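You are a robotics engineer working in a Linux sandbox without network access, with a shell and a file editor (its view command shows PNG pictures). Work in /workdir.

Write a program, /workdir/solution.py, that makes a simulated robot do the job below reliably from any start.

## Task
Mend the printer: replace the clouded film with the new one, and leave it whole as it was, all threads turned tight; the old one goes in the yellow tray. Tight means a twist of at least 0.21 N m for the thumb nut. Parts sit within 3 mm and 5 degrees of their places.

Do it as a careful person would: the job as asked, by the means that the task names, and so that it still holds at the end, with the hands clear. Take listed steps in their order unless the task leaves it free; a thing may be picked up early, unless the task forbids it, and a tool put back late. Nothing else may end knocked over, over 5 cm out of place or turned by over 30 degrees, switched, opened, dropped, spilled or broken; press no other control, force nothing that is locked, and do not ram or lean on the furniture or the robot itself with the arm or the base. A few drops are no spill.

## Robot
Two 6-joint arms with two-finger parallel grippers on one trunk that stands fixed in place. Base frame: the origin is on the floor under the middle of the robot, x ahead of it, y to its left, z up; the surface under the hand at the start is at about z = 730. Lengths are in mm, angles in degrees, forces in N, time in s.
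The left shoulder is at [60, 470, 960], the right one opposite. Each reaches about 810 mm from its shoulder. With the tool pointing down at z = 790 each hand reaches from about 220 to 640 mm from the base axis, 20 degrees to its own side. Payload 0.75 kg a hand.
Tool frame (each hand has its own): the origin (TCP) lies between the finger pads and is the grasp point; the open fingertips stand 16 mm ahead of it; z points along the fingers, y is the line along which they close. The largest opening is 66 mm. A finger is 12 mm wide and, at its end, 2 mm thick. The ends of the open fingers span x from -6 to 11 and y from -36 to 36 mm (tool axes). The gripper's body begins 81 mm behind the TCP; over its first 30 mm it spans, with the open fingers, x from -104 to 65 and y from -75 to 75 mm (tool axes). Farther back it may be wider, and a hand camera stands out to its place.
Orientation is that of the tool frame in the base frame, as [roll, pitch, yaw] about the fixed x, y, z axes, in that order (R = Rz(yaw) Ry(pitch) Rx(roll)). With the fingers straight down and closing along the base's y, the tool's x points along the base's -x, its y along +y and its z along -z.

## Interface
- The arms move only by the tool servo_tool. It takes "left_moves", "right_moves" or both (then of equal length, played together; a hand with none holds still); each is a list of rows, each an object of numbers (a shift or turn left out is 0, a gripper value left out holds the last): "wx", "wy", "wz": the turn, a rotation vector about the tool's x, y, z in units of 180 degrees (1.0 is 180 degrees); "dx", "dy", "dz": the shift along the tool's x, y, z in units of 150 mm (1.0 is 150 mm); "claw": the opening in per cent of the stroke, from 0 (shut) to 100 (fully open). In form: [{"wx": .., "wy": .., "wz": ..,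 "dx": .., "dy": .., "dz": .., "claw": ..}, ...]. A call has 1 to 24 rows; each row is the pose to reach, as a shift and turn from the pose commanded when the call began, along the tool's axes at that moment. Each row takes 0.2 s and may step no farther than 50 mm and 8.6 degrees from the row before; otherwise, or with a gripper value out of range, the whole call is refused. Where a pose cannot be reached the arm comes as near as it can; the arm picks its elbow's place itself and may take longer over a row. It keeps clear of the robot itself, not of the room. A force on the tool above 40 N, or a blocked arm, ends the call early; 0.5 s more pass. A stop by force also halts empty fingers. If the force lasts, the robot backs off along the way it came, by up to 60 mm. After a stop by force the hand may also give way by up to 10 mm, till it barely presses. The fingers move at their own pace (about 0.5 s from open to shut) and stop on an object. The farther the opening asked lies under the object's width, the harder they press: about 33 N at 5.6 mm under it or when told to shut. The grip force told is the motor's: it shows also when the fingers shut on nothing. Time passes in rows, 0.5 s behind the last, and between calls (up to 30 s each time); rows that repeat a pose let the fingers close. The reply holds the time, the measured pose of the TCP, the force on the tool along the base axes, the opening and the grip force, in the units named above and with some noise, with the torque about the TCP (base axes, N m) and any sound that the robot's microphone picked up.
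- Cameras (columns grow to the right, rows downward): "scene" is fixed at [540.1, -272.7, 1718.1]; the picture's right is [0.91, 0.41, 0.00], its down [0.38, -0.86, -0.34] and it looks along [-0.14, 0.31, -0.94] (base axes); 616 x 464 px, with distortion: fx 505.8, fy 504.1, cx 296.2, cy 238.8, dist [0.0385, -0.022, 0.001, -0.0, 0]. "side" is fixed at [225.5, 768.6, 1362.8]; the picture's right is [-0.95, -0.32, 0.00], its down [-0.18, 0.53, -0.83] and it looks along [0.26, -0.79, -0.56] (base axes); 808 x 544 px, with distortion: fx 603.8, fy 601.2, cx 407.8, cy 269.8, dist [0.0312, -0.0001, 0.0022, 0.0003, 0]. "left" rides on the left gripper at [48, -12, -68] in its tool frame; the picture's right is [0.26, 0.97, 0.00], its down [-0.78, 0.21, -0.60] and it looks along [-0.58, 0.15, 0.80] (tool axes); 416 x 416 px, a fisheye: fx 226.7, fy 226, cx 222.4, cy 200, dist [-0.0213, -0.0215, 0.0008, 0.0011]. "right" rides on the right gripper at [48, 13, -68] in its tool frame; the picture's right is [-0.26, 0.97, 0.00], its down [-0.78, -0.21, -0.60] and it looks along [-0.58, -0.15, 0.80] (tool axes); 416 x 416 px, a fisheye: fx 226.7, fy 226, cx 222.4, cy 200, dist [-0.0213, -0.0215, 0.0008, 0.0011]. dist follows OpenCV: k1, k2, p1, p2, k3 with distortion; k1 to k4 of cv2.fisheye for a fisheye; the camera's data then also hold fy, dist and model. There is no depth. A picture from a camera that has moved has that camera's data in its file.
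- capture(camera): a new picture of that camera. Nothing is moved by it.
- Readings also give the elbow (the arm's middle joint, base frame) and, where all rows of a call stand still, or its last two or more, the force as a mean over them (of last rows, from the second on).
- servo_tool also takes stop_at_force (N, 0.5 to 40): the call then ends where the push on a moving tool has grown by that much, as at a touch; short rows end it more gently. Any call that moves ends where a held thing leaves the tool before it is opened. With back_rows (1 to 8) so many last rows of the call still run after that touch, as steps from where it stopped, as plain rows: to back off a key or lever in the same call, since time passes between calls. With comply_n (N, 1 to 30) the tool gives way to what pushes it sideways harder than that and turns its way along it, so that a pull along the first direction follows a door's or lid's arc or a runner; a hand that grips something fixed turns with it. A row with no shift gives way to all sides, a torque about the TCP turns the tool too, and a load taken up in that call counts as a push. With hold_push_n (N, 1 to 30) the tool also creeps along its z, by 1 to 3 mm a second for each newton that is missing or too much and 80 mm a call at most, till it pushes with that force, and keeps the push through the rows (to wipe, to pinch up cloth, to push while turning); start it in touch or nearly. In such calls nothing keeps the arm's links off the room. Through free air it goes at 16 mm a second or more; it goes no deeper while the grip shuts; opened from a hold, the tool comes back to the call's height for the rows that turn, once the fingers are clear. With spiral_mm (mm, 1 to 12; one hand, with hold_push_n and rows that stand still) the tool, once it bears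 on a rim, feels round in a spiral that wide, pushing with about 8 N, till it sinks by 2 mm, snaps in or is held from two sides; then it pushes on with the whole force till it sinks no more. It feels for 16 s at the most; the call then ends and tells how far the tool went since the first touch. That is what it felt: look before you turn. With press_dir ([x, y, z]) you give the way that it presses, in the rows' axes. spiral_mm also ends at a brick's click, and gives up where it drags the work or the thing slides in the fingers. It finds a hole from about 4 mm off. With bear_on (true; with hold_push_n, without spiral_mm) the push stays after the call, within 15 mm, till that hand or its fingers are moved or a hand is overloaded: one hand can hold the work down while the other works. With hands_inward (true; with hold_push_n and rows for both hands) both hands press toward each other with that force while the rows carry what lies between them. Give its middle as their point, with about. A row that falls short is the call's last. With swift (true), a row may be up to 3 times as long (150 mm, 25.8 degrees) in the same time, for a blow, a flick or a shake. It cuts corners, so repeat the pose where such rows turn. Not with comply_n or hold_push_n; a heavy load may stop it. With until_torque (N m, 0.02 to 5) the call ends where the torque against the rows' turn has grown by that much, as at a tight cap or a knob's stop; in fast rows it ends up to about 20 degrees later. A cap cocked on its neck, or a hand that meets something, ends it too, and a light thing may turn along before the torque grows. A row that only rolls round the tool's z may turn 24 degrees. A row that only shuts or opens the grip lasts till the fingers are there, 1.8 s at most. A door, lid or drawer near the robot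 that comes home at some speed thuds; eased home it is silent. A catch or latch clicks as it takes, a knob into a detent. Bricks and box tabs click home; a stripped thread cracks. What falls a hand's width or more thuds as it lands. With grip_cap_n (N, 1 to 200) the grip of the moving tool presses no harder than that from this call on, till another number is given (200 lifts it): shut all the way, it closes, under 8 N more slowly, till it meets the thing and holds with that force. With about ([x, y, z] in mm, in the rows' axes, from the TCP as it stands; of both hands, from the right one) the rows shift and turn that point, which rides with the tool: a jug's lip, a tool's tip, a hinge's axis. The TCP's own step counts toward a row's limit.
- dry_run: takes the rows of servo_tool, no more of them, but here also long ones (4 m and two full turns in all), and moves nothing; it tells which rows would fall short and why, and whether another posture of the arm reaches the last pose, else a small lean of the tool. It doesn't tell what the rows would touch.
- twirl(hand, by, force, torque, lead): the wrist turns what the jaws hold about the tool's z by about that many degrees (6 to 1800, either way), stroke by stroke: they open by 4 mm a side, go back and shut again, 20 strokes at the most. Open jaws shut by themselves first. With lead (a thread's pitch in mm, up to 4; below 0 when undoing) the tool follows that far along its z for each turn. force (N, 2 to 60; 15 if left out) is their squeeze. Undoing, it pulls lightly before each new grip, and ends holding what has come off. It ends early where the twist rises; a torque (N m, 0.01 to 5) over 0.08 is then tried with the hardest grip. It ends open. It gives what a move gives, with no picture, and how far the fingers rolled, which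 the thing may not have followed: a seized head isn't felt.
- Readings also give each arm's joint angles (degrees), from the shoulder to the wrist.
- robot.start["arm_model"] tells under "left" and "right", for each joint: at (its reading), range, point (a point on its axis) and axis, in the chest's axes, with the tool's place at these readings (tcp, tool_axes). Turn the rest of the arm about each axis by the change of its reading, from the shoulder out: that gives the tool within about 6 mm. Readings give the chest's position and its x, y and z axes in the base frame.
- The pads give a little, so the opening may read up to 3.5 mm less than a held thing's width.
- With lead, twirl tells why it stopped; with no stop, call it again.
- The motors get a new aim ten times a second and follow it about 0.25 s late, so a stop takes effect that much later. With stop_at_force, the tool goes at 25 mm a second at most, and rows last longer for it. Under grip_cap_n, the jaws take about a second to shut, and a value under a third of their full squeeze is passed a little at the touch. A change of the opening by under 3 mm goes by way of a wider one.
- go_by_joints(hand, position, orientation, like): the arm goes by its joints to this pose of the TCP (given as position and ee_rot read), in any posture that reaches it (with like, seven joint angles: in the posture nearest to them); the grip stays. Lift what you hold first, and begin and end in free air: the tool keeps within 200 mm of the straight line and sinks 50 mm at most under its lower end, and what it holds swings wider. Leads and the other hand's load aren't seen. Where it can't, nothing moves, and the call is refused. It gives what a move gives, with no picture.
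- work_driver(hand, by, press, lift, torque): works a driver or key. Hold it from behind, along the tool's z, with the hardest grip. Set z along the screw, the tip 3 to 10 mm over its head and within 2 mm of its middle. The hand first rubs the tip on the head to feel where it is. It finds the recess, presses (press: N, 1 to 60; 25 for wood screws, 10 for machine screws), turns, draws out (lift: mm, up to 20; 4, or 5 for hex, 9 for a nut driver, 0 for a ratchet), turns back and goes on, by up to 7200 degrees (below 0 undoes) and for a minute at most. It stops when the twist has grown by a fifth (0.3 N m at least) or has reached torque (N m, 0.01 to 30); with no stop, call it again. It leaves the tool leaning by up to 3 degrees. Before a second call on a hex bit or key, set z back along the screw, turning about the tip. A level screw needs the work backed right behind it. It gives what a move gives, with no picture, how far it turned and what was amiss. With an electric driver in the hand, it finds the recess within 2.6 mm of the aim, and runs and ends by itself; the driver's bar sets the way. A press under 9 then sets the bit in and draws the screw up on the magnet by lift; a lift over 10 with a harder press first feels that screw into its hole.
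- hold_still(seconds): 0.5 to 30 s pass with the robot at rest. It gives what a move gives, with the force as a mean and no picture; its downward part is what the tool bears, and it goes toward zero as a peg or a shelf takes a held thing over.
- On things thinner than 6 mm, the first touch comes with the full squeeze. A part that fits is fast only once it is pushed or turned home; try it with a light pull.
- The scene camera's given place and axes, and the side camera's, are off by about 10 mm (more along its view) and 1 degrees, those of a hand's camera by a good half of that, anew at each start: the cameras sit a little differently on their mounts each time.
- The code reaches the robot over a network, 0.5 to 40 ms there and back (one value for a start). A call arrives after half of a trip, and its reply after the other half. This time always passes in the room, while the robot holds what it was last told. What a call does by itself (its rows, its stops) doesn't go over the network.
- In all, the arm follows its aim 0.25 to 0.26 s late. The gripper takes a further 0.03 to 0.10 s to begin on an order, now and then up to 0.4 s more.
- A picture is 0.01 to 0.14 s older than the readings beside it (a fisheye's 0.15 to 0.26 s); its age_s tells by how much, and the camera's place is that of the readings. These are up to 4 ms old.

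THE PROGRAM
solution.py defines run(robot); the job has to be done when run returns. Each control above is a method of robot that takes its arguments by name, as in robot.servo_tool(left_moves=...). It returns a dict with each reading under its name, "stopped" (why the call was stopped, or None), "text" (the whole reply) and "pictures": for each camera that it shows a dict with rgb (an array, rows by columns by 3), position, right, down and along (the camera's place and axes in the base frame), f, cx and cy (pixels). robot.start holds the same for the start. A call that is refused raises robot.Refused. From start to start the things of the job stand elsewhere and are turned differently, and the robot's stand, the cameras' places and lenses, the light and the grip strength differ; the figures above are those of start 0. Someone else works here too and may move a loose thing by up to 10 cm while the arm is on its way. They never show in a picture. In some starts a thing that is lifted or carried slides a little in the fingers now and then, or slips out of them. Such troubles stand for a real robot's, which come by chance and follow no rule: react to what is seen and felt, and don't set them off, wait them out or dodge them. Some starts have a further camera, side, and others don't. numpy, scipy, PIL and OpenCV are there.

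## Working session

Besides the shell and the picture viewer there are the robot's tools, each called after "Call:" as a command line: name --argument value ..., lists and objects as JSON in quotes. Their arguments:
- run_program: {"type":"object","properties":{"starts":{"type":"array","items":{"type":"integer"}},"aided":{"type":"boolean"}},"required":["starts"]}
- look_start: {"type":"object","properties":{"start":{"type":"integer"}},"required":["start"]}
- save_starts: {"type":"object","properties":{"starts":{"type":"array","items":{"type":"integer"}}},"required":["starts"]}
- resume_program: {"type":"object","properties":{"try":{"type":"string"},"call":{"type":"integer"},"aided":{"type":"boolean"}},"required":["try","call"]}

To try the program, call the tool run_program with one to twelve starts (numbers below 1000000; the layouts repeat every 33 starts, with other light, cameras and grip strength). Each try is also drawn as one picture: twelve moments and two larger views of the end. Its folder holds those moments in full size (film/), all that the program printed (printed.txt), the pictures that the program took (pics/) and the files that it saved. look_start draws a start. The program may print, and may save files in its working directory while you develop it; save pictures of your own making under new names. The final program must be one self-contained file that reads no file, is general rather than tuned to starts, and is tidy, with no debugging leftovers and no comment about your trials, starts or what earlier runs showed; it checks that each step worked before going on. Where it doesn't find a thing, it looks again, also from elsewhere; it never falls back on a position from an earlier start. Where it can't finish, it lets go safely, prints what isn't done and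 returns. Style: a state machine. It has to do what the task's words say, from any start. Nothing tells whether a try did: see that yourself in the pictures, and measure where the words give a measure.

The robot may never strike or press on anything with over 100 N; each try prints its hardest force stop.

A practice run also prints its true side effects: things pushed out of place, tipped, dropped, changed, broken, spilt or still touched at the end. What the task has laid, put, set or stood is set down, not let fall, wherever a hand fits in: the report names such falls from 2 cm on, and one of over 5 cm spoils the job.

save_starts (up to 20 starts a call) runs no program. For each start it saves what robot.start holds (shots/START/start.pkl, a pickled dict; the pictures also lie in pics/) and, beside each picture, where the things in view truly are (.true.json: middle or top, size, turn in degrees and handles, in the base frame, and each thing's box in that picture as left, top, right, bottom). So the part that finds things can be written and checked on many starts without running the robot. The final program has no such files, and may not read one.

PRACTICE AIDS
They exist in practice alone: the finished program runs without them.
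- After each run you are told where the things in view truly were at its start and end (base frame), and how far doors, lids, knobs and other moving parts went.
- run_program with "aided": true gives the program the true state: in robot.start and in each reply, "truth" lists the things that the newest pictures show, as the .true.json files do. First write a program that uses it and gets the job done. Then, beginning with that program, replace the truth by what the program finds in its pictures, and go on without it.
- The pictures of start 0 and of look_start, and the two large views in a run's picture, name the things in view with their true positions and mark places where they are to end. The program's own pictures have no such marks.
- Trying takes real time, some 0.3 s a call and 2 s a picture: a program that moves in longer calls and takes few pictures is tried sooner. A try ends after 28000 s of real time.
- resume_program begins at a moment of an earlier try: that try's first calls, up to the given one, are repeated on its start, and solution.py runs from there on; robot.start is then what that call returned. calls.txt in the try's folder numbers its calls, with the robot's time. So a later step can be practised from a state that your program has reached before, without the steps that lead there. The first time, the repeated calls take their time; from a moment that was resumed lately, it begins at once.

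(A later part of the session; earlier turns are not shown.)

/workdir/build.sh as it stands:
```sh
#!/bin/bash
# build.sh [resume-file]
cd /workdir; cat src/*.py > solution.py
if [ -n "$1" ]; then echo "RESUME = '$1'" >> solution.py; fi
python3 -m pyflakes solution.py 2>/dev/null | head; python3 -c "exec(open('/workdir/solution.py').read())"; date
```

View /workdir/runs/046_start720/film.png

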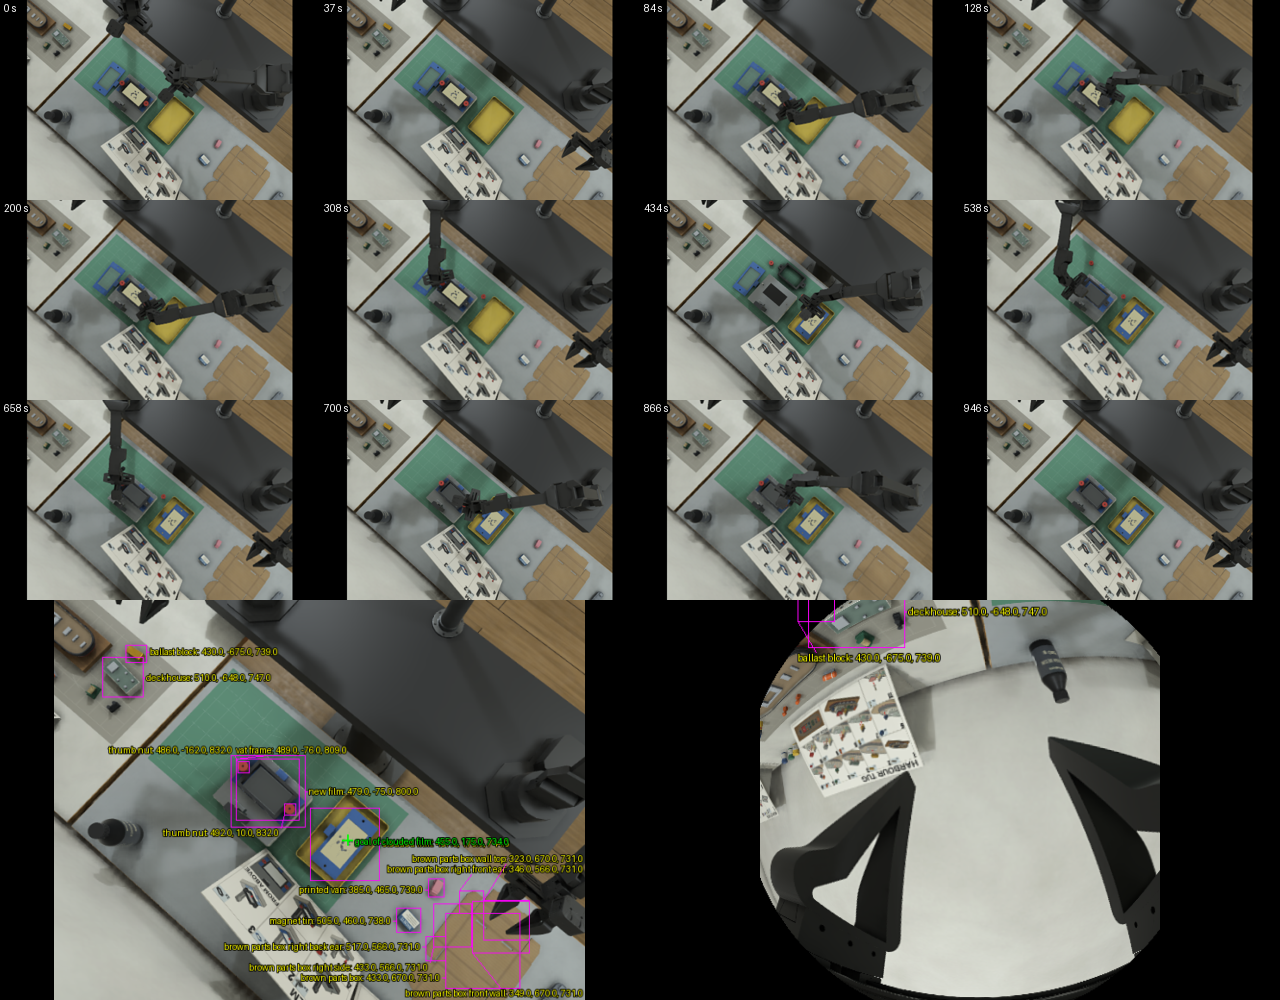

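```bash
cd /workdir && cat src/40_arm.py
```

```text
# ---------------------------------------------------------------------------
# Moving an arm
# ---------------------------------------------------------------------------

FULL_OPEN = 66.0
# For each joint, in degrees: how far its command must lie below or above its reading before it moves,
# what sag and friction add to that for each metre of reach, and the least step that is worth asking for.
FRICTION_BAND = np.array([[-0.13, -0.53, -0.55, -0.18, -0.35, -0.15], [0.16, 0.65, 0.15, 0.15, 0.24, 0.2]])
BAND_PER_METRE = np.array([[0, -4.5, 0, 0, 0, 0], [0, -2.0, 0, 0, 0, 0]])
LEAST_STEP = np.array([0.04, 0.1, 0.05, 0.03, 0.03, 0.05])
# With a straighter elbow than this, the joints' friction alone reads as a force that stops the arm.
STIFF_ELBOW = 39
# An upward force on the tool (N) that is more than the joints' friction can account for.
BEARING = 18


class Trouble(Exception):
    """A step did not work."""


def eased(count):
    """Shares of a way, for about so many rows, starting and ending slowly."""
    count = int(np.ceil(max(count, 0.1)))
    paces = np.r_[1.0] if count == 1 else np.r_[0.5, np.ones(count - 1), 0.5, 0.15]
    return np.cumsum(paces) / paces.sum()


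class Arm:
    """One arm. Poses are true ones: the readings corrected by what the hand's camera has shown."""

    def __init__(self, link, name):
        self.link, self.name = link, name
        model = link.reading["arm_model"][name]
        self.chain = Chain(np.add(link.reading["chest position"], model["point"][1]), np.sign(model["axis"][0][2]))
        self.side = 1 if name == "left" else -1
        self.error = np.zeros(6)
        self.mount = None
        self.read()
        self.extra_lead = np.zeros((2, 6))
        self.guess_command()

    def get(self, key):
        return self.link.reading[f"{self.name}_{key}"]

    def read(self):
        """Join the joint readings with the finer reading of the tool's position."""
        q = np.delete(np.array(self.get("joint angles"), float), 2)
        J = slopes(lambda d: self.chain.forward(q + d)[:3, 3], 6)
        miss = self.get("position") - self.chain.forward(q)[:3, 3]
        self.q = q + J.T @ np.linalg.solve(J @ J.T + 6 * np.eye(3), miss)
        self.width = self.get("gripper_width")

    @property
    def pose(self):
        return self.pose_at(self.q)

    def pose_at(self, q):
        return self.chain.forward(q + self.error)

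    def joints_for(self, T):
        return wrap(self.chain.inverse(T) - self.error)

    def drawn_in(self, T):
        """Joint angles for a pose, drawn toward the shoulder until the elbow is bent enough to move freely."""
        inward = (self.chain.shoulder - T[:3, 3])[:2]
        for distance in range(0, 200, 3):
            q = self.joints_for(shift(*inward * distance / norm(inward)) @ T)
            if q[2] > STIFF_ELBOW:
                break
        return q

    def band(self, q):
        reach = norm((apply(self.chain.forward(q), (0, 0, -HAND / 2)) - self.chain.shoulder)[:2])
        return FRICTION_BAND + BAND_PER_METRE * reach / 1000 + self.extra_lead

    def guess_command(self):
        """A stop of either arm, or a row that falls short, changes the commanded pose."""
        self.command, self.command_known = self.q + np.clip(0, *self.band(self.q)), False

    def fix_command(self):
        """Rows count from the commanded pose, which is never told; go_by_joints sets it outright."""
        if not self.command_known:
            T = self.chain.forward(self.command)
            self.link.call("go_by_joints", hand=self.name, position=T[:3, 3].tolist(),
                           orientation=Rotation.from_matrix(T[:3, :3]).as_euler("xyz", degrees=True).tolist(),
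                           like=np.insert(self.command, 2, 0).tolist())
            self.command_known = True

    def send(self, commands, width):
        """Play joint commands as rows of servo_tool, after setting the opening if one is given."""
        steps, swift = [self.command] * (width is not None), False
        for last, q in zip([self.command] + commands, commands):
            x = untwist(inv(self.chain.forward(last)) @ self.chain.forward(q))
            size = max(norm(x[:3]) / 48, norm(x[3:]) / 8.3)
            swift = swift or size > 1
            steps += list(np.linspace(last, q, int(size / 3) + 2)[1:])
        for i in range(0, len(steps), 24):
            origin, rows = inv(self.chain.forward(self.command)), []
            for self.command in steps[i:i + 24]:
                x = untwist(origin @ self.chain.forward(self.command)) / (150, 150, 150, 180, 180, 180)
                rows.append(dict(zip(("dx", "dy", "dz", "wx", "wy", "wz"), x.round(7).tolist())))
            if width is not None and i == 0:
                rows[0]["claw"] = float(np.clip(100 * width / FULL_OPEN, 0, 100))
            reply = self.link.call("servo_tool", swift=bool(swift), **{self.name + "_moves": rows})
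            if reply["stopped"]:
                raise Trouble(reply["stopped"])
            if "out of reach" in reply["text"]:
                self.guess_command()

    def drive(self, path, rest=0, free=True, width=None):
        """Go through joint angles, leading each joint by its friction; in free air, adapt that lead."""
        dev_drop(self, path)  #DBG
        commands, first, last, way = [], self.q, self.q, np.zeros(6)
        for q in path:
            if joint_margin(q) < -5:
                trace('beyond reach', q, self.chain.forward(q)[:3, 3])  #DBG
                raise Trouble(f"a pose lies beyond the {self.name} arm's reach")
            moves = (np.abs(q - last) > LEAST_STEP) | ((q - last) * way > 0)
            way, last = np.where(moves, np.sign(q - last), way), np.where(moves, q, last)
            low, high = self.band(q)
            commands.append(last + (low + high) / 2 + way * (high - low) / 2)
        self.send(commands + commands[-1:] * rest, width)
        LOG.setdefault('moves', []).append((LOG['calls'], self.name, free, first, last, self.q, way, self.extra_lead.copy(), len(path), rest))  #DBG
        if np.abs(last - first).max() > 3:
            self.extra_lead *= 0.5
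        elif free:
            self.extra_lead = np.clip(self.extra_lead + 0.4 * (last - self.q) * [way < 0, way > 0], -0.4, 0.4)

    def through(self, corners, pace, turn):
        """Rows of joint angles along straight lines between corners, at so many mm and degrees a row."""
        steps = [untwist(inv(self.pose_at(a)) @ self.pose_at(a + (b - a) / 10)) * 10
                 for a, b in zip(corners, corners[1:])]
        rows = np.cumsum([0] + [max(norm(x[:3]) / pace, norm(x[3:]) / turn, 1e-6) for x in steps])
        return np.array([np.interp(eased(rows[-1]) * rows[-1], rows, angles) for angles in np.transpose(corners)]).T

    def move(self, T, pace=15.0, **options):
        """Go straight to a pose close by, at so many mm a row."""
        start = self.pose
        x = untwist(inv(start) @ T)
        shares = eased(max(norm(x[:3]) / pace, norm(x[3:]) / 6))
        self.drive([self.joints_for(start @ twist(x * f)) for f in shares], **options)

    def rise(self, height, **options):
        self.move(shift(z=height) @ self.pose, **options)

    def slide(self, height, step, most_lag=5):
        """Go up or down in steps for as long as the hand follows and nothing bears it; tell whether it got there.

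        On the way up it steers against the arm's sag, which would cant a part on its studs.
        """
        start, steer = self.pose, np.zeros(6)
        for z in np.linspace(0, height, int(np.ceil(abs(height) / step)) + 1)[1:]:
            self.move(self.pose_at(self.joints_for(shift(z=z) @ start) + steer), pace=5, free=False)
            reached = self.pose[2, 3] - start[2, 3]
            trace('   slide %.1f lag %.1f' % (z, (z - reached) * np.sign(height)), (self.pose - start)[:2, 3], untwist(self.pose @ inv(start))[3:], self.get('contact_force'))  #DBG
            if globals().get('WATCH') and height > 0: watch(self)  #DBG
            if (z - reached) * np.sign(height) > most_lag or (height < 0 and self.get("contact_force")[2] > BEARING):
                return False
            if height > 0:
                steer += 0.6 * (self.joints_for(shift(z=reached) @ start) - self.q)
        return True

    def stir(self, T, radius, roll=0.0):
        """Keep pressing while the wrist takes the tool round a pose in a spiral, rocking it about the vertical."""
        start = self.pose

        def offset(A):
            return np.r_[(A - start)[:2, 3], yaw_of(A @ inv(start))]

        phase = np.arange(0, 7 * radius, np.pi / 4)
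        size = np.interp(phase, (0, phase[-4], phase[-1]), (1 / radius, 1, 0))
        spiral = np.array([radius * np.cos(phase), radius * np.sin(phase), roll * np.sin(0.6 * phase)]) * size
        J = slopes(lambda d: offset(self.pose_at(self.q + np.r_[0, 0, 0, d])), 3)
        turns = np.linalg.solve(J, spiral + offset(T)[:, None]).T
        leads = np.where(np.diff(turns, axis=0, prepend=0) < 0, *self.band(self.q)[:, 3:])
        self.send([np.r_[self.command[:3], wrist] for wrist in self.q[3:] + turns + leads], None)

    def feel_for_hole(self):
        """The robot's own search, which presses harder than stir."""
        self.link.call("servo_tool", hold_push_n=4, spiral_mm=4, press_dir=(-self.pose[2, :3]).tolist(),
                       **{self.name + "_moves": [{"dz": 0}] * 2})
        self.guess_command()
        self.fix_command()

    def settle(self, T, side=0.6, height=1.5, roll=None, point=(0, 0, 0)):
        """Creep up on a pose in free air; the wrist, which sticks least, makes the last small steps."""
        def miss(q):
            A = self.pose_at(q)
            return np.r_[apply(A, point) - apply(T, point), untwist(A @ inv(T))[3:]] / allowed

        allowed = np.array([side, side, height, 0.8, 0.8, roll or 0.7 * side])
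        for _ in range(5):
            left = miss(self.q)
            if np.abs(left).max() < 1:
                break
            J = slopes(lambda d: miss(self.q + np.r_[0, 0, 0, d]), 3)
            change = -np.linalg.lstsq(J, left, rcond=None)[0]
            if np.abs(left + J @ change).max() < 0.9:
                self.drive([self.q + np.r_[0, 0, 0, change]])
            else:
                self.move(T)
        trace('   settled', _, miss(self.q) * allowed)  #DBG

    def set_opening(self, width, rest=0):
        self.send([self.command] * rest, width)

    def grips(self, width):
        return width - 4 < self.width < width + 3 and self.get("grip_force") > 8

    def relax(self):
        """Stop pressing on whatever the hand touches."""
        self.drive([self.q], free=False)

    def hulls(self):
        """Convex bodies (base frame) that cover the hand and the arm."""
        joint = block(*[(-45, 45)] * 3)
        bones = [apply(self.pose, (0, 0, -HAND)), self.get("elbow"), self.chain.shoulder]
        return ([apply(self.pose, h) for h in finger_hulls(self.width) + HAND_BLOCKS]
                + [np.r_[joint + a, joint + b] for a, b in zip(bones, bones[1:])])


class Link:
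    """The robot, its latest readings and its two arms."""

    def __init__(self, robot):
        self.robot, self.reading = robot, dict(robot.start)
        self.arms = [Arm(self, "left"), Arm(self, "right")]
        self.tints = {camera: tint_of(smoothed(picture["rgb"])) for camera, picture in robot.start["pictures"].items()}
        self.scene_camera = None

    def arm_near(self, point):
        return min(self.arms, key=lambda arm: norm(arm.chain.shoulder - point))

    def call(self, control, **arguments):
        try:
            reply = getattr(self.robot, control)(**arguments)
        except self.robot.Refused as refusal:
            raise Trouble(f"{control} was refused: {refusal}") from None
        LOG['calls'] += 1; LOG['t'] = reply.get('time', LOG['t'])  #DBG
        if LOG.get('f'): pickle.dump((LOG['calls'], control, arguments, {k: v for k, v in reply.items() if k not in ('pictures', 'truth')}, {a.name: a.command for a in self.arms}), open('raw.pkl', 'ab'))  #DBG
        if reply.get('truth'): LOG['truth'] = reply['truth']  #DBG
        extra = [l for l in reply['text'].split('\n') if not l.startswith(('left_', 'right_', 'time', 'chest', 'taken', 'stops so')) and 'joints allow' not in l]  #DBG
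        if extra: trace('  reply', control, extra)  #DBG
        if "time" in reply:
            self.reading.update(reply)
            for arm in self.arms:
                arm.read()
                if reply["stopped"]:
                    arm.guess_command()
        return reply

    def capture(self, camera, mounted=True):
        """A view with the robot itself ruled out."""
        picture = self.call("capture", camera=camera)["pictures"][camera]
        view = View(picture, self.tints.get(camera))
        view.n = LOG['calls']; view.picture = picture; view.camera = camera  #DBG
        if camera == "scene" and self.scene_camera is not None:
            view.pose = self.scene_camera
        hulls = []
        for arm in self.arms:
            if arm.name != camera:
                hulls += arm.hulls()
            elif mounted:
                view.pose = arm.pose @ arm.mount
                hulls += [apply(arm.pose, h) for h in finger_hulls(arm.width)]
        view.hide(hulls)
        return view
```

```bash
cd /workdir && ./build.sh && cat src/90_dbg.py | cut -c1-220
```

```text
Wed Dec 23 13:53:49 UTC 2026
def snap(world, view):  #DBG
    if LOG.get('f'): pickle.dump(dict(tint=world.link.tints.get(view.camera), pic=view.picture, cam=view.camera, pose=view.pose, free=np.packbits(view.free > 0), state=LOG.get('state'), printer=world.printer.pose, things
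def versus(world, thing, T):  #DBG
    name = {'frame': 'vat frame', 'tray': 'yellow tray'}.get(thing.name, 'thumb nut' if 'nut' in thing.name else thing.name)  #DBG
    c = apply(T, (thing.shape.low + thing.shape.high) / 2)  #DBG
    ts = [t for t in LOG.get('truth') or [] if t['name'] == name and 'centre' in t]  #DBG
    if not ts: return ''  #DBG
    t = min(ts, key=lambda t: norm(c - t['centre']))  #DBG
    return 'err %s %.0f tilt %s' % (np.round(c - t['centre'], 1), (yaw_of(T) - 90 - t['yaw'] + thing.period / 2) % thing.period - thing.period / 2, t['tilt'])  #DBG
CLASSES = 'Job Link Arm Chain World Printer Thing Planner Grip Shape Plan Strokes'.split()  #DBG
SHARED = 'NUT FRAME OLD_FILM NEW_FILM TRAY NUT_GRIPS FRAME_GRIPS FILM_GRIPS'.split()  #DBG
def dev_drop(arm, path):  #DBG
    job = LOG.get('job'); load = job and job.world.held_by(arm)  #DBG
    if not load or LOG.get('dropping') or not globals().get('DROPS'): return  #DBG
    rng = LOG.setdefault('rng', np.random.default_rng(int(abs(arm.link.robot.start['pictures']['scene']['f']) * 1000)))  #DBG
    key = load.name + (' on' if job.goal is job.world.printer else ' off')  #DBG
    if key not in DROPS: return  #DBG
    d = LOG.setdefault('drops', {}).setdefault(key, dict(left=rng.uniform(25, 50) if rng.random() < 0.5 else rng.uniform(50, 260)))  #DBG
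    if d['left'] < 0: return  #DBG
    last = arm.pose  #DBG
    for i, q in enumerate(path):  #DBG
        T = arm.pose_at(q); d['left'] -= norm((T - last)[:3, 3]); last = T  #DBG
        if d['left'] < 0:  #DBG
            LOG['dropping'] = True; arm.drive(path[:i + 1], free=False); trace('DROP', key, (inv(job.world.printer.pose) @ load.pose)[:3, 3])  #DBG
            arm.set_opening(arm.width + 5, rest=1); arm.set_opening(0); LOG['dropping'] = False  #DBG
            raise Trouble('test drop')  #DBG
def checkpoint(job, state):  #DBG
    LOG['job'] = job  #DBG
    LOG['state'] = state.__name__ + (' ' + job.thing.name if job.thing else '')  #DBG
    trace('STATE', LOG['state'], 'cpu %.0f' % time.process_time())  #DBG
    if not LOG.get('f'): return  #DBG
    class P(pickle.Pickler):  #DBG
        def persistent_id(self, o):  #DBG
            if o is job.link.robot: return 'robot'  #DBG
            if o is job.link.reading: return 'reading'  #DBG
            return next((n for n in CLASSES + SHARED if globals()[n] is o), None)  #DBG
    with open('job%04d.pkl' % LOG['calls'], 'wb') as f: P(f).dump((job, state.__name__, LOG['calls']))  #DBG
    pickle.dump(LOG.get('moves'), open('moves.pkl', 'wb'))  #DBG
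def load_job(path, robot):  #DBG
    reading = dict(robot.start)  #DBG
    class U(pickle.Unpickler):  #DBG
        def persistent_load(self, n): return robot if n == 'robot' else reading if n == 'reading' else globals()[n]  #DBG
    j = U(open(path, 'rb')).load()  #DBG
    for t in j[0].world.things: t.__dict__ = {**Thing('', t.shape, 1).__dict__, **t.__dict__}  #DBG
    j[0].link.__dict__.setdefault('tints', {c: np.ones(3, np.float32) for c in ('left', 'right', 'scene')})  #DBG
    j[0].planner.__dict__.setdefault('tried', [])  #DBG
    j[0].world.printer and j[0].world.printer.__dict__.setdefault('lost', False)  #DBG
    return j  #DBG
def dev_run(robot):  #DBG
    LOG['f'] = open('log.txt', 'w')  #DBG
    if not globals().get('RESUME'): return False  #DBG
    job, state, LOG['calls'] = min((load_job('/workdir/runs/' + p, robot) for p in RESUME.split()), key=lambda j: sum(norm(a.q - np.delete(a.get('joint angles'), 2)) for a in j[0].link.arms))  #DBG
    job.planner.__dict__.setdefault("tried", []); job.troubles.clear()  #DBG
    state = globals().get('PATCH', lambda j: None)(job) or state  #DBG
    LOG['first'] = getattr(job, state); job.run()  #DBG
    return True  #DBG
def watch(arm):  #DBG
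    job = LOG['job']; w = job.world; load = w.held_by(arm); keep = load.local, w.printer.x.copy(), w.printer.P.copy(), [a.error for a in job.link.arms]  #DBG
    w.measure_held(w.look(arm), load); trace('      seen', untwist(inv(w.printer.pose @ load.seat) @ load.pose), 'in hand', untwist(inv(keep[0]) @ load.local))  #DBG
    load.local, w.printer.x, w.printer.P = keep[:3]  #DBG
    for a, e in zip(job.link.arms, keep[3]): a.error = e  #DBG
def lean_of(T):  #DBG
    """The level rotation vector that tips the vertical into T's z axis."""  #DBG
    z = T[:3, 2]  #DBG
    side = np.hypot(z[0], z[1])  #DBG
    return np.array([-z[1], z[0], 0]) * np.degrees(np.arctan2(side, z[2])) / max(side, 1e-9)  #DBG
```

Call:
run_program --starts '[719,720]' --aided true

```text
start 719: the program ran to its end; ended at 862 s after 570 calls; force stops 1, the hardest at 40 N; side effects: none; picture: runs/047_start719/film.png
truly, at the start (base frame, mm): new film middle [509.0, -315.0, 740.0], turned 146.0 degrees; vat frame middle [433.0, -75.0, 809.0], turned -90.0 degrees; thumb nut middle [433.0, 11.0, 832.0], turned -90.0 degrees; thumb nut middle [433.0, -161.0, 832.0], turned -90.0 degrees; clouded film middle [423.0, -75.0, 800.0], turned -90.0 degrees; yellow tray top [405.0, 175.0, 734.0], turned -90.0 degrees; small printer middle [455.0, -75.0, 837.0], turned -90.0 degrees; yellow tray middle [405.0, 175.0, 742.0], turned -90.0 degrees
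truly, at the end (base frame, mm): new film middle [426.0, -72.0, 800.0], turned -91.0 degrees; vat frame middle [436.0, -73.0, 809.0], turned -91.0 degrees; thumb nut middle [437.0, 13.0, 832.0], turned 28.0 degrees; thumb nut middle [433.0, -159.0, 832.0], turned -111.0 degrees; clouded film middle [409.0, 171.0, 744.0], turned -180.0 degrees; yellow tray top [405.0, 175.0, 734.0], turned -90.0 degrees; magnet tin middle [455.0, 460.0, 738.0], turned -98.0 degrees; printed van middle [335.0, 465.0, 739.0], turned 10.0 degrees; brown parts box right side middle [383.0, 566.0, 731.0], turned to 0.0 degrees (shut 90.0, open 0.0); brown parts box right back ear middle [467.0, 566.0, 731.0], turned to 0.0 degrees (shut 90.0, open 0.0); brown parts box right front ear middle [297.0, 566.0, 731.0], turned to -0.0 degrees (shut 90.0, open 0.0); deckhouse middle [460.0, -648.0, 747.0], turned -95.0 degrees; towing bollard middle [545.0, -605.0, 743.0], turned -98.0 degrees; ballast block middle [380.0, -675.0, 739.0], turned -82.0 degrees; brown parts box right lid wing middle [549.0, 577.0, 731.0], turned to 0.0 degrees (shut 90.0, open 0.0); brown parts box middle [383.0, 670.0, 731.0], turned -90.0 degrees
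truly, parts that move: brown parts box right side turns from 90 (shut) to 0 (open) degrees: 0 at the start, 0 to 0 on the way, 0 at the end; brown parts box right back ear turns from 90 (shut) to 0 (open) degrees: 0 at the start, 0 to 0 on the way, 0 at the end; brown parts box right front ear turns from 90 (shut) to 0 (open) degrees: -0 at the start, -0 to -0 on the way, -0 at the end; brown parts box right lid wing turns from 90 (shut) to 0 (open) degrees: 0 at the start, 0 to 0 on the way, 0 at the end; brown parts box back wall turns from 90 (shut) to 0 (open) degrees: -0 at the start, -0 to -0 on the way, -0 at the end; brown parts box front wall turns from 90 (shut) to 0 (open) degrees: -0 at the start, -0 to -0 on the way, -0 at the end
screw_on: stopped in row 11 (left hand): the force on the tool passed its limit at 40 N (the readings are from after the stop); the commanded pose is now the measured one
The new film is in, both thumb nuts are tight, and the clouded film lies in the tray.

start 720: the program ran to its end; ended at 885 s after 601 calls; force stops 0; side effects: none; picture: runs/047_start720/film.png
truly, at the start (base frame, mm): new film middle [505.0, -257.0, 740.0], turned -176.0 degrees; vat frame middle [483.0, -75.0, 809.0], turned -90.0 degrees; thumb nut middle [483.0, 11.0, 832.0], turned -90.0 degrees; thumb nut middle [483.0, -161.0, 832.0], turned -90.0 degrees; clouded film middle [473.0, -75.0, 800.0], turned -90.0 degrees; yellow tray top [455.0, 175.0, 734.0], turned -90.0 degrees; yellow tray middle [455.0, 175.0, 742.0], turned -90.0 degrees; small printer middle [505.0, -75.0, 837.0], turned -90.0 degrees
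truly, at the end (base frame, mm): new film middle [471.0, -73.0, 800.0], turned -89.0 degrees; vat frame middle [482.0, -74.0, 809.0], turned -90.0 degrees; thumb nut middle [481.0, 12.0, 832.0], turned -75.0 degrees; thumb nut middle [483.0, -160.0, 832.0], turned 37.0 degrees; clouded film middle [461.0, 173.0, 744.0], turned 0.0 degrees; yellow tray top [455.0, 175.0, 734.0], turned -90.0 degrees; printed van middle [385.0, 465.0, 739.0], turned 10.0 degrees; brown parts box right side middle [433.0, 566.0, 731.0], turned to 0.0 degrees (shut 90.0, open 0.0); magnet tin middle [505.0, 460.0, 738.0], turned -98.0 degrees; brown parts box right front ear middle [346.0, 566.0, 731.0], turned to -0.0 degrees (shut 90.0, open 0.0); brown parts box right back ear middle [517.0, 566.0, 731.0], turned to 0.0 degrees (shut 90.0, open 0.0); deckhouse middle [510.0, -648.0, 747.0], turned -95.0 degrees; ballast block middle [430.0, -675.0, 739.0], turned -82.0 degrees; brown parts box middle [433.0, 670.0, 731.0], turned -90.0 degrees; brown parts box front wall middle [349.0, 670.0, 731.0], turned to -0.0 degrees (shut 90.0, open 0.0); brown parts box wall top middle [323.0, 670.0, 731.0], turned to -0.0 degrees (shut 90.0, open 0.0)
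truly, parts that move: brown parts box right side turns from 90 (shut) to 0 (open) degrees: 0 at the start, 0 to 0 on the way, 0 at the end; brown parts box right front ear turns from 90 (shut) to 0 (open) degrees: -0 at the start, -0 to -0 on the way, -0 at the end; brown parts box right back ear turns from 90 (shut) to 0 (open) degrees: 0 at the start, 0 to 0 on the way, 0 at the end; brown parts box front wall turns from 90 (shut) to 0 (open) degrees: -0 at the start, -0 to -0 on the way, -0 at the end; brown parts box wall top turns from 90 (shut) to 0 (open) degrees: -0 at the start, -0 to -0 on the way, -0 at the end; brown parts box inner wall turns from 90 (shut) to 0 (open) degrees: 0 at the start, 0 to 0 on the way, 0 at the end; brown parts box back wall turns from 90 (shut) to 0 (open) degrees: -0 at the start, -0 to -0 on the way, -0 at the end
The new film is in, both thumb nuts are tight, and the clouded film lies in the tray.
```

```bash
cd /workdir; cp old/final_b.py /tmp/final_b.py; grep -nE "STATE|strokes|turned|TROUBLE|settled|grip " runs/047_start719/log.txt | cut -c1-200 | awk '/STATE (unscrew|screw_on|tighten) left/{p=1} /STATE (set_down|decide)/{p=0} p' | head -150
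```

```text
30:[28 36s] STATE unscrew left thumb nut cpu 6
31:[28 36s]   strokes left (10, np.float64(-123.44318974043279), np.float64(20.55681025956722))
37:[32 44s]    settled 0 [ 0.79  0.26  1.1  -0.07 -0.13 -0.26]
38:[33 46s]   grip 26.2 33.5
39:[34 49s]    turned 126 to 126 z 32.8 [-18.0, 25.5, -2.5] [-0.62, -0.06, -0.13] 26.2 [ 0.74 -0.56 -1.43] 20.5
42:[36 53s]    settled 0 [-0.72  0.37  1.34 -0.19 -0.03 -0.34]
43:[37 55s]   grip 26.2 33.1
44:[38 58s]    turned 120 to 246 z 33.1 [-17.2, 26.3, 0.7] [-0.79, -0.36, -0.08] 26.2 [ 0.32 -0.77 -2.05] 20.3
47:[42 64s]    settled 2 [ 0.99 -0.45  1.04 -0.38 -0.14  0.22]
48:[43 65s]   grip 26.2 33.1
49:[44 68s]    turned 120 to 365 z 33.5 [-18.6, 26.9, -0.8] [-0.17, -0.35, -0.15] 26.2 [-0.59 -0.62 -1.45] 20.1
52:[49 74s]    settled 3 [-0.85  0.3  -0.25  0.12  0.05  0.34]
53:[50 75s]   grip 26.2 33.0
54:[51 78s]    turned 120 to 485 z 33.8 [-18.4, 25.2, -0.3] [-0.73, -0.46, -0.13] 26.2 [ 1.31 -0.29 -0.08] 20.1
57:[57 86s]    settled 4 [ 0.36  0.31  0.83 -0.06 -0.1   0.5 ]
58:[58 87s]   grip 26.2 32.7
59:[59 90s]    turned 119 to 604 z 34.1 [-19.0, 27.3, 0.8] [-0.73, -0.19, -0.07] 26.2 [ 0.31 -0.87 -1.38] 20.4
62:[61 94s]    settled 0 [-0.25 -0.15  0.99  0.17  0.02  0.14]
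63:[62 95s]   grip 26.2 32.8
64:[63 98s]    turned 121 to 724 z 34.5 [-19.5, 27.4, 0.0] [-0.84, -0.34, -0.13] 26.2 [ 0.05 -0.89 -1.67] 20.7
67:[66 103s]    settled 1 [ 0.21 -0.53  0.88 -0.1  -0.11 -0.13]
68:[67 104s]   grip 26.2 32.8
69:[68 107s]    turned 119 to 844 z 34.9 [-19.3, 28.7, 0.3] [-0.5, -0.4, -0.11] 26.2 [-0.57 -0.76 -1.25] 20.5
72:[71 112s]    settled 1 [ 0.23 -0.65  1.3  -0.09 -0.08 -0.22]
73:[72 113s]   grip 26.2 32.9
74:[73 116s]    turned 119 to 963 z 35.3 [-18.0, 24.6, -0.4] [-0.11, -0.32, -0.14] 26.2 [ 0.29 -0.78 -1.54] 20.2
77:[76 121s]    settled 1 [-0.87  0.15  0.44  0.05 -0.1   0.02]
78:[77 122s]   grip 26.2 33.2
79:[78 125s]    turned 120 to 1082 z 35.5 [-18.3, 25.9, -0.5] [-0.73, -0.26, -0.13] 26.2 [ 0.95 -0.59 -1.39] 20.4
82:[82 131s]    settled 2 [-0.64  0.39  1.05  0.1   0.08 -0.07]
83:[83 132s]   grip 26.2 32.9
84:[84 135s]    turned 120 to 1203 z 35.7 [-19.5, 28.5, 0.2] [-0.78, -0.27, -0.1] 26.2 [-0.18 -0.6  -2.75] 20.9
87:[87 140s]    settled 1 [ 0.95  0.57  1.35  0.16 -0.31 -0.19]
88:[88 141s]   grip 26.2 32.8
89:[89 144s]    turned 120 to 1322 z 36.2 [-18.0, 26.4, 0.0] [-0.62, -0.18, -0.11] 26.2 [ 0.68 -0.78 -1.92] 20.3
92:[93 150s]    settled 2 [ 0.04  0.11  0.01  0.15 -0.2  -0.07]
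93:[94 151s]   grip 26.2 33.2
94:[95 155s]    turned 119 to 1441 z 36.5 [-17.8, 26.5, -0.2] [-0.56, -0.1, -0.16] 26.2 [ 0.83 -0.83 -0.71] 20.5
97:[98 159s]    settled 1 [-0.06  0.44 -0.07  0.49 -0.17  0.71]
98:[99 160s]   grip 26.2 32.5
99:[100 164s]    turned 119 to 1559 z 36.9 [-18.6, 26.4, -0.5] [-0.58, -0.1, -0.12] 26.2 [ 0.77 -0.99 -0.79] 20.7
102:[102 167s]    settled 0 [-0.68  0.17 -0.05  0.56 -0.36 -0.55]
103:[103 169s]   grip 26.2 32.6
104:[104 172s]    turned 121 to 1680 z 37.2 [-17.9, 26.1, 0.9] [-0.34, -0.44, -0.16] 26.2 [ 0.77 -0.64 -0.75] 20.3
107:[111 180s]    settled 4 [-0.    0.89 -1.08  0.29 -0.06  0.65]
108:[112 181s]   grip 26.2 33.2
109:[113 184s]    turned 118 to 1799 z 37.6 [-17.9, 27.6, 0.2] [-0.78, -0.33, -0.12] 26.2 [ 0.54 -0.73  0.25] 20.6
112:[115 188s]    settled 0 [-0.68 -0.33 -0.93 -0.13  0.03 -1.11]
113:[116 189s]   grip 26.2 32.9
114:[117 192s]    turned 120 to 1919 z 37.8 [-18.3, 26.5, -0.7] [-0.49, -0.61, -0.13] 26.2 [-0.17 -0.55  0.42] 20.2
117:[119 196s]    settled 0 [ 0.06  0.63 -0.22 -0.19 -0.05  0.29]
118:[120 197s]   grip 26.2 33.1
119:[121 200s]    turned 119 to 2038 z 38.1 [-17.9, 25.3, 0.2] [-0.4, -0.31, -0.11] 26.2 [ 1.01 -0.68 -0.69] 19.8
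122:[124 205s]    settled 1 [ 0.22  0.42  0.73 -0.03 -0.15  0.89]
123:[125 206s]   grip 26.2 33.0
124:[126 209s]    turned 119 to 2156 z 38.5 [-17.8, 25.6, 0.0] [-0.41, -0.19, -0.09] 26.2 [ 1.07 -0.11 -1.83] 20.2
127:[131 216s]    settled 3 [ 0.94 -0.33 -1.22 -0.47 -0.17  1.63]
128:[132 216s]   grip 26.2 33.2
129:[133 220s]    turned 119 to 2276 z 38.8 [-19.3, 27.7, -0.4] [-0.42, -0.2, -0.06] 26.2 [ 0.41 -0.75  1.  ] 20.0
487:[420 646s] STATE screw_on left thumb nut cpu 72
488:[420 646s]   strokes left (20, np.float64(-129.45681425754435), np.float64(26.54318574245564))
491:[421 649s] TROUBLE stopped in row 11 (left hand): the force on the tool passed its limit at 40 N (the readings are from after the stop); the commanded pose is now the measured one
492:[421 649s] STATE recover left thumb nut cpu 72
494:[427 654s] STATE screw_on left thumb nut cpu 72
495:[427 654s]   strokes left (20, np.float64(-129.45681425754435), np.float64(26.54318574245564))
502:[434 662s]    settled 3 [ 0.26 -0.49 -0.5  -0.09 -0.21 -0.43]
503:[435 663s]   grip 26.2 32.8
505:[436 668s]    turned -151 to 1863 z 37.9 [-26.2, 23.9, 2.0] [-0.35, -0.21, 0.18] 26.2 [ 1.66 -0.13  1.87] -129.2
511:[440 673s]    settled 1 [-0.7   0.88 -0.03  0.    0.06  0.08]
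512:[441 674s]   grip 26.2 33.0
514:[442 678s]    turned -149 to 1713 z 37.3 [-27.1, 26.6, 1.2] [-0.53, -0.24, 0.18] 26.2 [ 1.36 -0.51  0.88] -129.4
520:[447 685s]    settled 2 [-0.56 -0.24  0.43  0.01  0.07  0.01]
521:[448 686s]   grip 26.2 32.4
522:[449 690s]    turned -151 to 1563 z 36.8 [-24.7, 24.0, 0.1] [-0.55, -0.26, 0.24] 26.2 [ 1.36 -0.43 -0.23] -129.3
525:[454 696s]    settled 3 [-0.29 -0.44  0.46 -0.03  0.07 -0.96]
526:[455 697s]   grip 26.2 32.9
527:[456 701s]    turned -149 to 1414 z 36.3 [-25.4, 21.9, -0.6] [-0.22, -0.52, 0.17] 26.2 [ 1.4  -0.7   0.14] -129.7
530:[459 706s]    settled 1 [-0.35 -0.09 -0.02 -0.11  0.08 -0.25]
531:[460 707s]   grip 26.2 33.3
532:[461 711s]    turned -150 to 1264 z 36.0 [-21.5, 19.5, 0.6] [-0.33, -0.28, 0.22] 26.2 [ 1.66 -0.61  0.42] -129.5
535:[464 716s]    settled 1 [-0.4   0.1  -0.28 -0.11  0.27 -0.2 ]
536:[465 717s]   grip 26.2 32.3
537:[466 721s]    turned -149 to 1115 z 35.6 [-25.9, 22.8, -0.2] [-0.32, -0.52, 0.26] 26.2 [ 2.1  -0.43  0.68] -129.5
540:[469 726s]    settled 1 [ 0.06 -0.22 -1.15 -0.35  0.44 -0.11]
541:[470 727s]   grip 26.2 32.8
542:[471 731s]    turned -149 to 966 z 35.1 [-25.6, 23.7, -0.9] [-0.29, -0.49, 0.23] 26.2 [ 1.91 -0.16  1.6 ] -129.6
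545:[474 736s]    settled 1 [-0.35  0.35 -0.55 -0.03  0.1   0.03]
546:[475 737s]   grip 26.2 33.3
547:[476 741s]    turned -149 to 818 z 34.6 [-24.7, 20.2, 1.0] [-0.2, -0.44, 0.26] 26.2 [ 2.14 -0.58 -0.12] -129.2
550:[479 746s]    settled 1 [-0.11 -0.19 -0.17 -0.09  0.02 -0.92]
551:[480 747s]   grip 26.2 32.6
552:[481 751s]    turned -149 to 669 z 34.2 [-26.3, 24.2, 0.3] [-0.4, -0.62, 0.2] 26.2 [ 1.24 -0.59  0.92] -129.8
555:[484 756s]    settled 1 [-0.63  0.35 -1.38 -0.02  0.43 -0.04]
556:[485 756s]   grip 26.2 32.7
557:[486 760s]    turned -150 to 520 z 33.7 [-25.7, 23.1, 0.3] [-0.27, -0.46, 0.24] 26.2 [ 2.25 -0.43  1.92] -129.2
560:[493 768s]    settled 4 [ 0.31  0.6  -1.45  0.15 -0.04  0.12]
561:[494 769s]   grip 26.2 32.6
562:[495 773s]    turned -149 to 370 z 33.2 [-26.6, 24.8, 0.5] [-0.64, -0.39, 0.2] 26.2 [ 1.39 -0.5   2.31] -129.8
565:[499 779s]    settled 2 [-0.26  0.13 -0.53 -0.05 -0.02 -0.21]
566:[500 780s]   grip 26.2 32.7
567:[501 784s]    turned -150 to 221 z 32.8 [-27.5, 24.8, 0.5] [-0.68, -0.5, 0.25] 26.2 [ 1.38 -0.33  1.44] -129.8
570:[503 788s]    settled 0 [ 0.17  0.78 -1.26  0.12 -0.25 -0.44]
571:[504 789s]   grip 26.2 32.7
572:[505 793s]    turned -150 to 70 z 32.5 [-4.2, 3.1, 3.5] [0.16, 0.02, -0.05] 26.2 [ 1.65 -0.53  2.43] -129.8
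575:[508 798s]    settled 1 [ 0.45 -0.24 -0.61  0.07 -0.6   0.15]
576:[509 799s]   grip 26.2 33.5
577:[510 802s]    turned -60 to 10 z 32.2 [16.1, -22.3, -4.5] [0.4, 0.21, 0.07] 26.2 [0.33 0.46 0.35] -39.6
578:[510 802s] STATE tighten left thumb nut cpu 80
579:[510 802s]   strokes left (10, np.float64(-115.75488816047265), np.float64(16.245111839527354))
582:[514 806s]    settled 2 [ 0.08  0.08 -0.09 -0.12 -0.16 -0.74]
583:[515 807s]   grip 26.2 32.9
584:[516 808s]    turned -6 to 4 z 32.5 [18.1, -23.7, -2.4] [0.44, 0.05, 0.07] 26.2 [-0.17  0.91  0.09] -17.9
585:[517 809s]    turned -6 to -2 z 32.5 [19.8, -26.0, -1.7] [0.47, 0.45, 0.06] 26.2 [-0.05  0.96  0.18] -23.4
586:[518 810s]    turned -6 to -8 z 32.4 [20.7, -26.5, -2.3] [0.3, 0.2, 0.05] 26.2 [-0.01  1.    0.17] -29.0
587:[519 810s]    turned -6 to -14 z 32.4 [11.6, -15.4, -6.6] [0.13, -0.06, 0.02] 26.2 [0.1  1.01 0.11] -34.5
588:[520 811s]    turned -6 to -20 z 32.4 [20.5, -25.6, -3.1] [0.28, 0.0, 0.03] 26.2 [0.2  1.07 0.1 ] -40.2
589:[521 812s]    turned -6 to -26 z 32.4 [3.2, -4.9, -8.9] [-0.25, -0.41, 0.03] 26.2 [0.43 1.04 0.02] -46.0
590:[522 813s]    turned -6 to -32 z 32.4 [0.6, -3.0, -1.2] [0.01, -0.42, 0.07] 26.2 [0.24 1.18 0.26] -52.1
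591:[523 813s]    turned -6 to -38 z 32.4 [-11.7, 12.6, -9.9] [-0.16, -0.72, 0.08] 26.2 [0.6  1.1  0.07] -58.0
592:[524 814s]    turned -6 to -44 z 32.3 [-15.7, 18.1, -0.6] [-0.26, -0.34, 0.12] 26.2 [0.8  1.02 0.23] -63.2
593:[525 815s]    turned -6 to -50 z 32.3 [-17.5, 17.4, -0.9] [-0.09, -0.44, 0.11] 26.2 [0.87 0.98 0.19] -68.9
594:[526 816s]    turned -6 to -56 z 32.3 [-16.8, 17.4, -0.3] [-0.09, -0.49, 0.15] 26.2 [1.1  0.94 0.3 ] -74.5
595:[527 816s]    turned -6 to -62 z 32.3 [-18.2, 18.5, -0.4] [-0.17, -0.09, 0.23] 26.2 [1.15 0.92 0.21] -79.7
596:[528 817s]    turned -6 to -68 z 32.3 [-20.4, 19.8, 0.1] [-0.49, -0.39, 0.29] 26.2 [1.28 0.88 0.34] -84.8
597:[529 818s]    turned -6 to -74 z 32.3 [-19.6, 19.4, -0.4] [-0.17, -0.7, 0.36] 26.2 [1.49 0.8  0.32] -90.0
598:[530 818s]    turned -6 to -80 z 32.2 [-17.1, 16.7, -0.4] [-0.1, -0.53, 0.36] 26.2 [1.56 0.77 0.3 ] -94.6
602:[533 823s]    settled 1 [-0.7   0.07  0.01  0.04  0.15 -0.13]
603:[534 824s]   grip 26.2 33.2
604:[535 825s]    turned -6 to -86 z 32.4 [20.8, -27.7, -2.2] [0.46, 0.07, 0.45] 26.2 [ 0.29  0.08 -0.3 ] -9.1
605:[536 826s]    turned -6 to -92 z 32.4 [19.6, -27.5, -1.9] [0.72, 0.17, 0.48] 26.2 [ 0.48  0.31 -0.15] -13.6
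606:[537 826s]    turned -6 to -98 z 32.4 [18.6, -27.3, -1.7] [0.66, 0.2, 0.58] 26.2 [ 0.43  0.38 -0.14] -17.7
```

```bash
cd /workdir && sed -n 470,506p runs/047_start719/log.txt | cut -c1-220; cat dev/fake.py; cat dev/phantom.py
```

```text
[407 629s]    slide -10.5 lag 6.7 [-0.33 -0.75] [-0.19 -0.26 -0.25] [2.2, -5.1, 12.7]
[408 629s]   look left q 0.89 213 [0.27 0.06 0.09 0.07 0.14 0.01]
[408 629s]   measure left thumb nut q 1.00 66 [ 0.    0.03  0.06 -0.11  0.17  0.1 ] err [-5.4 -1.2 -1.4] 1 tilt 2
[408 629s]   offsets [-0.04 -0.75  0.46] lean [ 0.06 -0.59]
[408 629s]   caught 0
[411 640s]    slide -3.2 lag 3.3 [ 0.41 -0.43] [-0.18 -0.12 -0.05] [14.3, -21.3, 14.9]
[412 642s]    slide -6.3 lag 6.5 [ 0.6 -1.1] [-0.2  -0.48 -0.27] [5.7, -9.8, 13.9]
[413 642s]   look left q 0.85 218 [-0.26 -0.18 -0.07  0.04 -0.13 -0.01]
[413 642s]   measure left thumb nut q 1.00 60 [-0.    0.   -0.01  0.22 -0.04 -0.03] err [-5.8 -1.1 -1.5] 1 tilt 2
[413 642s]   offsets [4.72 2.43 0.35] lean [ 0.31 -1.22]
[413 642s]   caught 1
[417 645s]    settled 3 [-0.23  0.56  0.1  -0.16 -0.05 -0.07]
[418 646s]    slide -4.7 lag -0.5 [-1.58 -0.57] [-0.11 -0.02 -0.27] [12.6, -18.6, 2.4]
[419 646s]    slide -9.4 lag 2.9 [-1.36 -0.32] [-0.12 -0.03 -0.29] [-19.8, 25.7, 1.7]
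[420 646s]   look left q 0.87 208 [0.05 0.24 0.17 0.23 0.49 0.12]
[420 646s]   measure left thumb nut q 1.00 66 [ 0.16  0.19  0.07  0.37 -0.47  0.02] err [-5.2 -0.7 -1.7] 1 tilt 0
[420 646s]   offsets [-2.04 -0.21 -2.94] lean [-0.42  0.48]
[420 646s] STATE screw_on left thumb nut cpu 72
[420 646s]   strokes left (20, np.float64(-129.45681425754435), np.float64(26.54318574245564))
[420 646s]   least room 23.8 tilt 8.5
[421 649s]   reply servo_tool ['stopped in row 11 (left hand): the force on the tool passed its limit at 40 N (the readings are from after the stop); the commanded pose is now the measured one']
[421 649s] TROUBLE stopped in row 11 (left hand): the force on the tool passed its limit at 40 N (the readings are from after the stop); the commanded pose is now the measured one
[421 649s] STATE recover left thumb nut cpu 72
[426 654s] STATE decide left thumb nut cpu 72
[427 654s] STATE screw_on left thumb nut cpu 72
[427 654s]   strokes left (20, np.float64(-129.45681425754435), np.float64(26.54318574245564))
[427 654s]   route left 787 0 8 [21. 12.]
[429 657s]   look left q 0.90 258 [ 2.82  1.86  0.35  0.29 -0.05 -1.37]
[429 657s]   printer slid?
[429 657s]   measure left thumb nut q 1.00 78 [-1.55  0.14 -0.12  0.02 -0.02  2.17] err [-5.4 -1.  -2.2] -0 tilt 0
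[431 659s]   look left q 0.91 234 [-0.37  0.26  0.22  0.28  0.44  0.06]
[431 659s]   measure left thumb nut q 1.00 81 [-1.42  0.27 -0.26 -0.01 -0.19 -0.66] err [-5.3 -1.  -2.4] -1 tilt 0
[434 662s]    settled 3 [ 0.26 -0.49 -0.5  -0.09 -0.21 -0.43]
[435 663s]   grip 26.2 32.8
[435 663s]   least room 21.4 tilt 0.1
[436 668s]    turned -151 to 1863 z 37.9 [-26.2, 23.9, 2.0] [-0.35, -0.21, 0.18] 26.2 [ 1.66 -0.13  1.87] -129.2
[437 668s]   look left q 0.75 214 [-0.53  0.42 -0.85  0.03  0.06 -0.22]
# kinematic stand-in for the robot: checks planning and control flow offline (perception is replaced by belief)
exec(open('/workdir/dev/off.py').read())
import json
class Fake:
    class Refused(Exception): pass
    def __init__(s,i):
        s.i=i;s.start=pickle.load(open(f'/workdir/shots/{i}/start.pkl','rb'));s.t=0;s.truth={}
        for f in glob.glob(f'/workdir/shots/{i}/pics/*.true.json'):
            for t in json.load(open(f))['things']:
                if 'centre' in t: s.truth[t['name']]=t
        s.r={k:v for k,v in s.start.items() if k!='pictures'};s.r['text']='';s.r['stopped']=None
    def capture(s,camera): return dict(text='',stopped=None,pictures=s.start['pictures'])
def patch(r,job,jitter=None):
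    w=job.world
    def drive(self,path,rest=0,free=True,width=None):
        for q in path:
            if joint_margin(q)<-3: raise Trouble(f'beyond reach {q}')
        r.t+=0.5*(1+len(path)//24)+0.2*(len(path)+rest)+0.3*(width is not None);LOG['t']=r.t;LOG['calls']+=1
        q=np.array(path[-1]);th=w.held_by(self)
        if th and LOG['state'].split()[0] in('set_down','mount'):
            low=w.table+4*(job.plan.parent is w.tray) if LOG['state'].startswith('set_down') else 790+th.seat[2,3]+6*(th.shape is NUT)
            d=low-(self.pose_at(q)@th.local)[2,3]
            if d>0:q=self.joints_for(shift(z=d)@self.pose_at(q))
        self.q=q
        if width is not None:self.width=width
    Arm.drive=drive;Arm.fix_command=lambda self:None
    def so(self,width,rest=0): self.width=width;r.t+=1
    Arm.set_opening=so
    Job.close_on=lambda self,arm,width: so(arm,width)
    globals()['fit_mount']=lambda shots,nom:(nom,1)
    World.look=lambda *a,**k:None
    World.measure=lambda *a,**k:True
    def loc(self,view,th):
        self.place(th,th.pose);return True
    World.locate=loc
    Arm.grips=lambda self,w:abs(self.width-w)<1
    get=Arm.__dict__.get('_get') or Arm.get;Arm._get=get
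    Arm.get=lambda self,k:[0,0,0.13+max(0,-job.thing.undone)*0.0125] if k=='torque' else get(self,k)
    c=r.truth['small printer']['centre'];P=shift(c[0]-22,c[1],790)
    def fp(self,view):
        self.printer=Printer(self.link.arms);self.printer.put_roughly(P)
        for p in [*self.nuts,self.frame,self.old_film]: p.parent,p.local,p.lost=self.printer,p.seat,False
        return True
    World.find_printer=fp
    def fv(self):
        g=GRID-P[:2,3];self.mat=(g[...,0]>-230)&(g[...,0]<160)&(g[...,1]>-350)&(g[...,1]<330)&(GRID[...,0]>182);self.bare=(GRID[...,0]>182)&(g[...,1]>-370)&(g[...,1]<420)
    World.overview=fv
    def search(self,view,th):
        t=r.truth['new film' if th is self.new_film else 'yellow tray']
        T=shift(*t['centre'][:2],730)@turn_z(t['yaw'])
        th.put(T@turn_z(90)@shift(10) if th is self.new_film else T);return True
    def survey(self):
        fv(self)
        for th in self.things:
            if th.local is None: search(self,None,th)
    World.survey=survey
if __name__=='__main__':
  for i in (list(map(int,sys.argv[1:])) or range(33)):
    t0=time.time();r=Fake(i);job=Job(r);patch(r,job);out=[]
    if len(sys.argv)!=2: trace=lambda *a: out.append(a)
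    job.run()
    print(i,job.world.printer.x[:2],'sim %.0f cpu %.0f'%(r.t,time.time()-t0),[(o[1][0],o[2][0],round(o[2][2]-o[2][1])) for o in out if o[0]=='  strokes'][:2],[(o[2][0],o[4],o[6])+(tuple((o[8][:2]-job.world.printer.x[:2]).astype(int).tolist())+(o[9],) if o[7]=='NoneType' else ()) for o in out if o[0]=='  plan'][:6] if len(sys.argv)>1 else '',' '.join(str(o[2])+'d'*o[3] for p,o in zip(out,out[1:]) if o[0]=='  route' and p[0]=='STATE' and p[1].split()[0] in('mount','set_down')),flush=True)
exec(open('/workdir/dev/off.py').read())
import re
def raws(p):
    out={}
    with open(p,'rb') as f:
        while True:
            try: r=pickle.load(f)
            except EOFError: return out
            out[r[0]]=r
rows=[]
for d in sorted(sum([glob.glob(f'/workdir/runs/{b}*') for b in sys.argv[1:]],[])):
    try: R=raws(d+'/raw.pkl'); M={m[0]:m for m in pickle.load(open(d+'/moves.pkl','rb'))}
    except Exception as e: continue
    log=open(d+'/log.txt').read()
    st=[(int(a),b) for a,b in re.findall(r'\[(\d+) \d+s\] STATE (.*) cpu',log)]
    sl={int(a):float(b) for a,b in re.findall(r'\[(\d+) \d+s\]    slide (\S+)',log)}
    for n,m in M.items():
        if n not in R: continue
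        F=np.array(R[n][3][m[1]+'_contact_force'])
        s=[b for a,b in st if a<n][-1]
        rows.append((norm(F),d.split('/')[-1],n,s,sl.get(n),m[1],m[5][2],m[6][1:3],(m[4]-m[3])[1:3],(m[5]-m[3])[1:3],F))
rows.sort(key=lambda r:-r[0])
for r in rows[:45]: print('%.0f'%r[0],*r[1:6],'elbow %.0f'%r[6],*r[7:])
up=[r for r in rows if r[4] and r[4]>0]
for lo in range(35,100,5):
    f=[r[0] for r in up if lo<=r[6]<lo+5]
    if f: print(lo,len(f),np.percentile(f,[50,90,99,100]))
```

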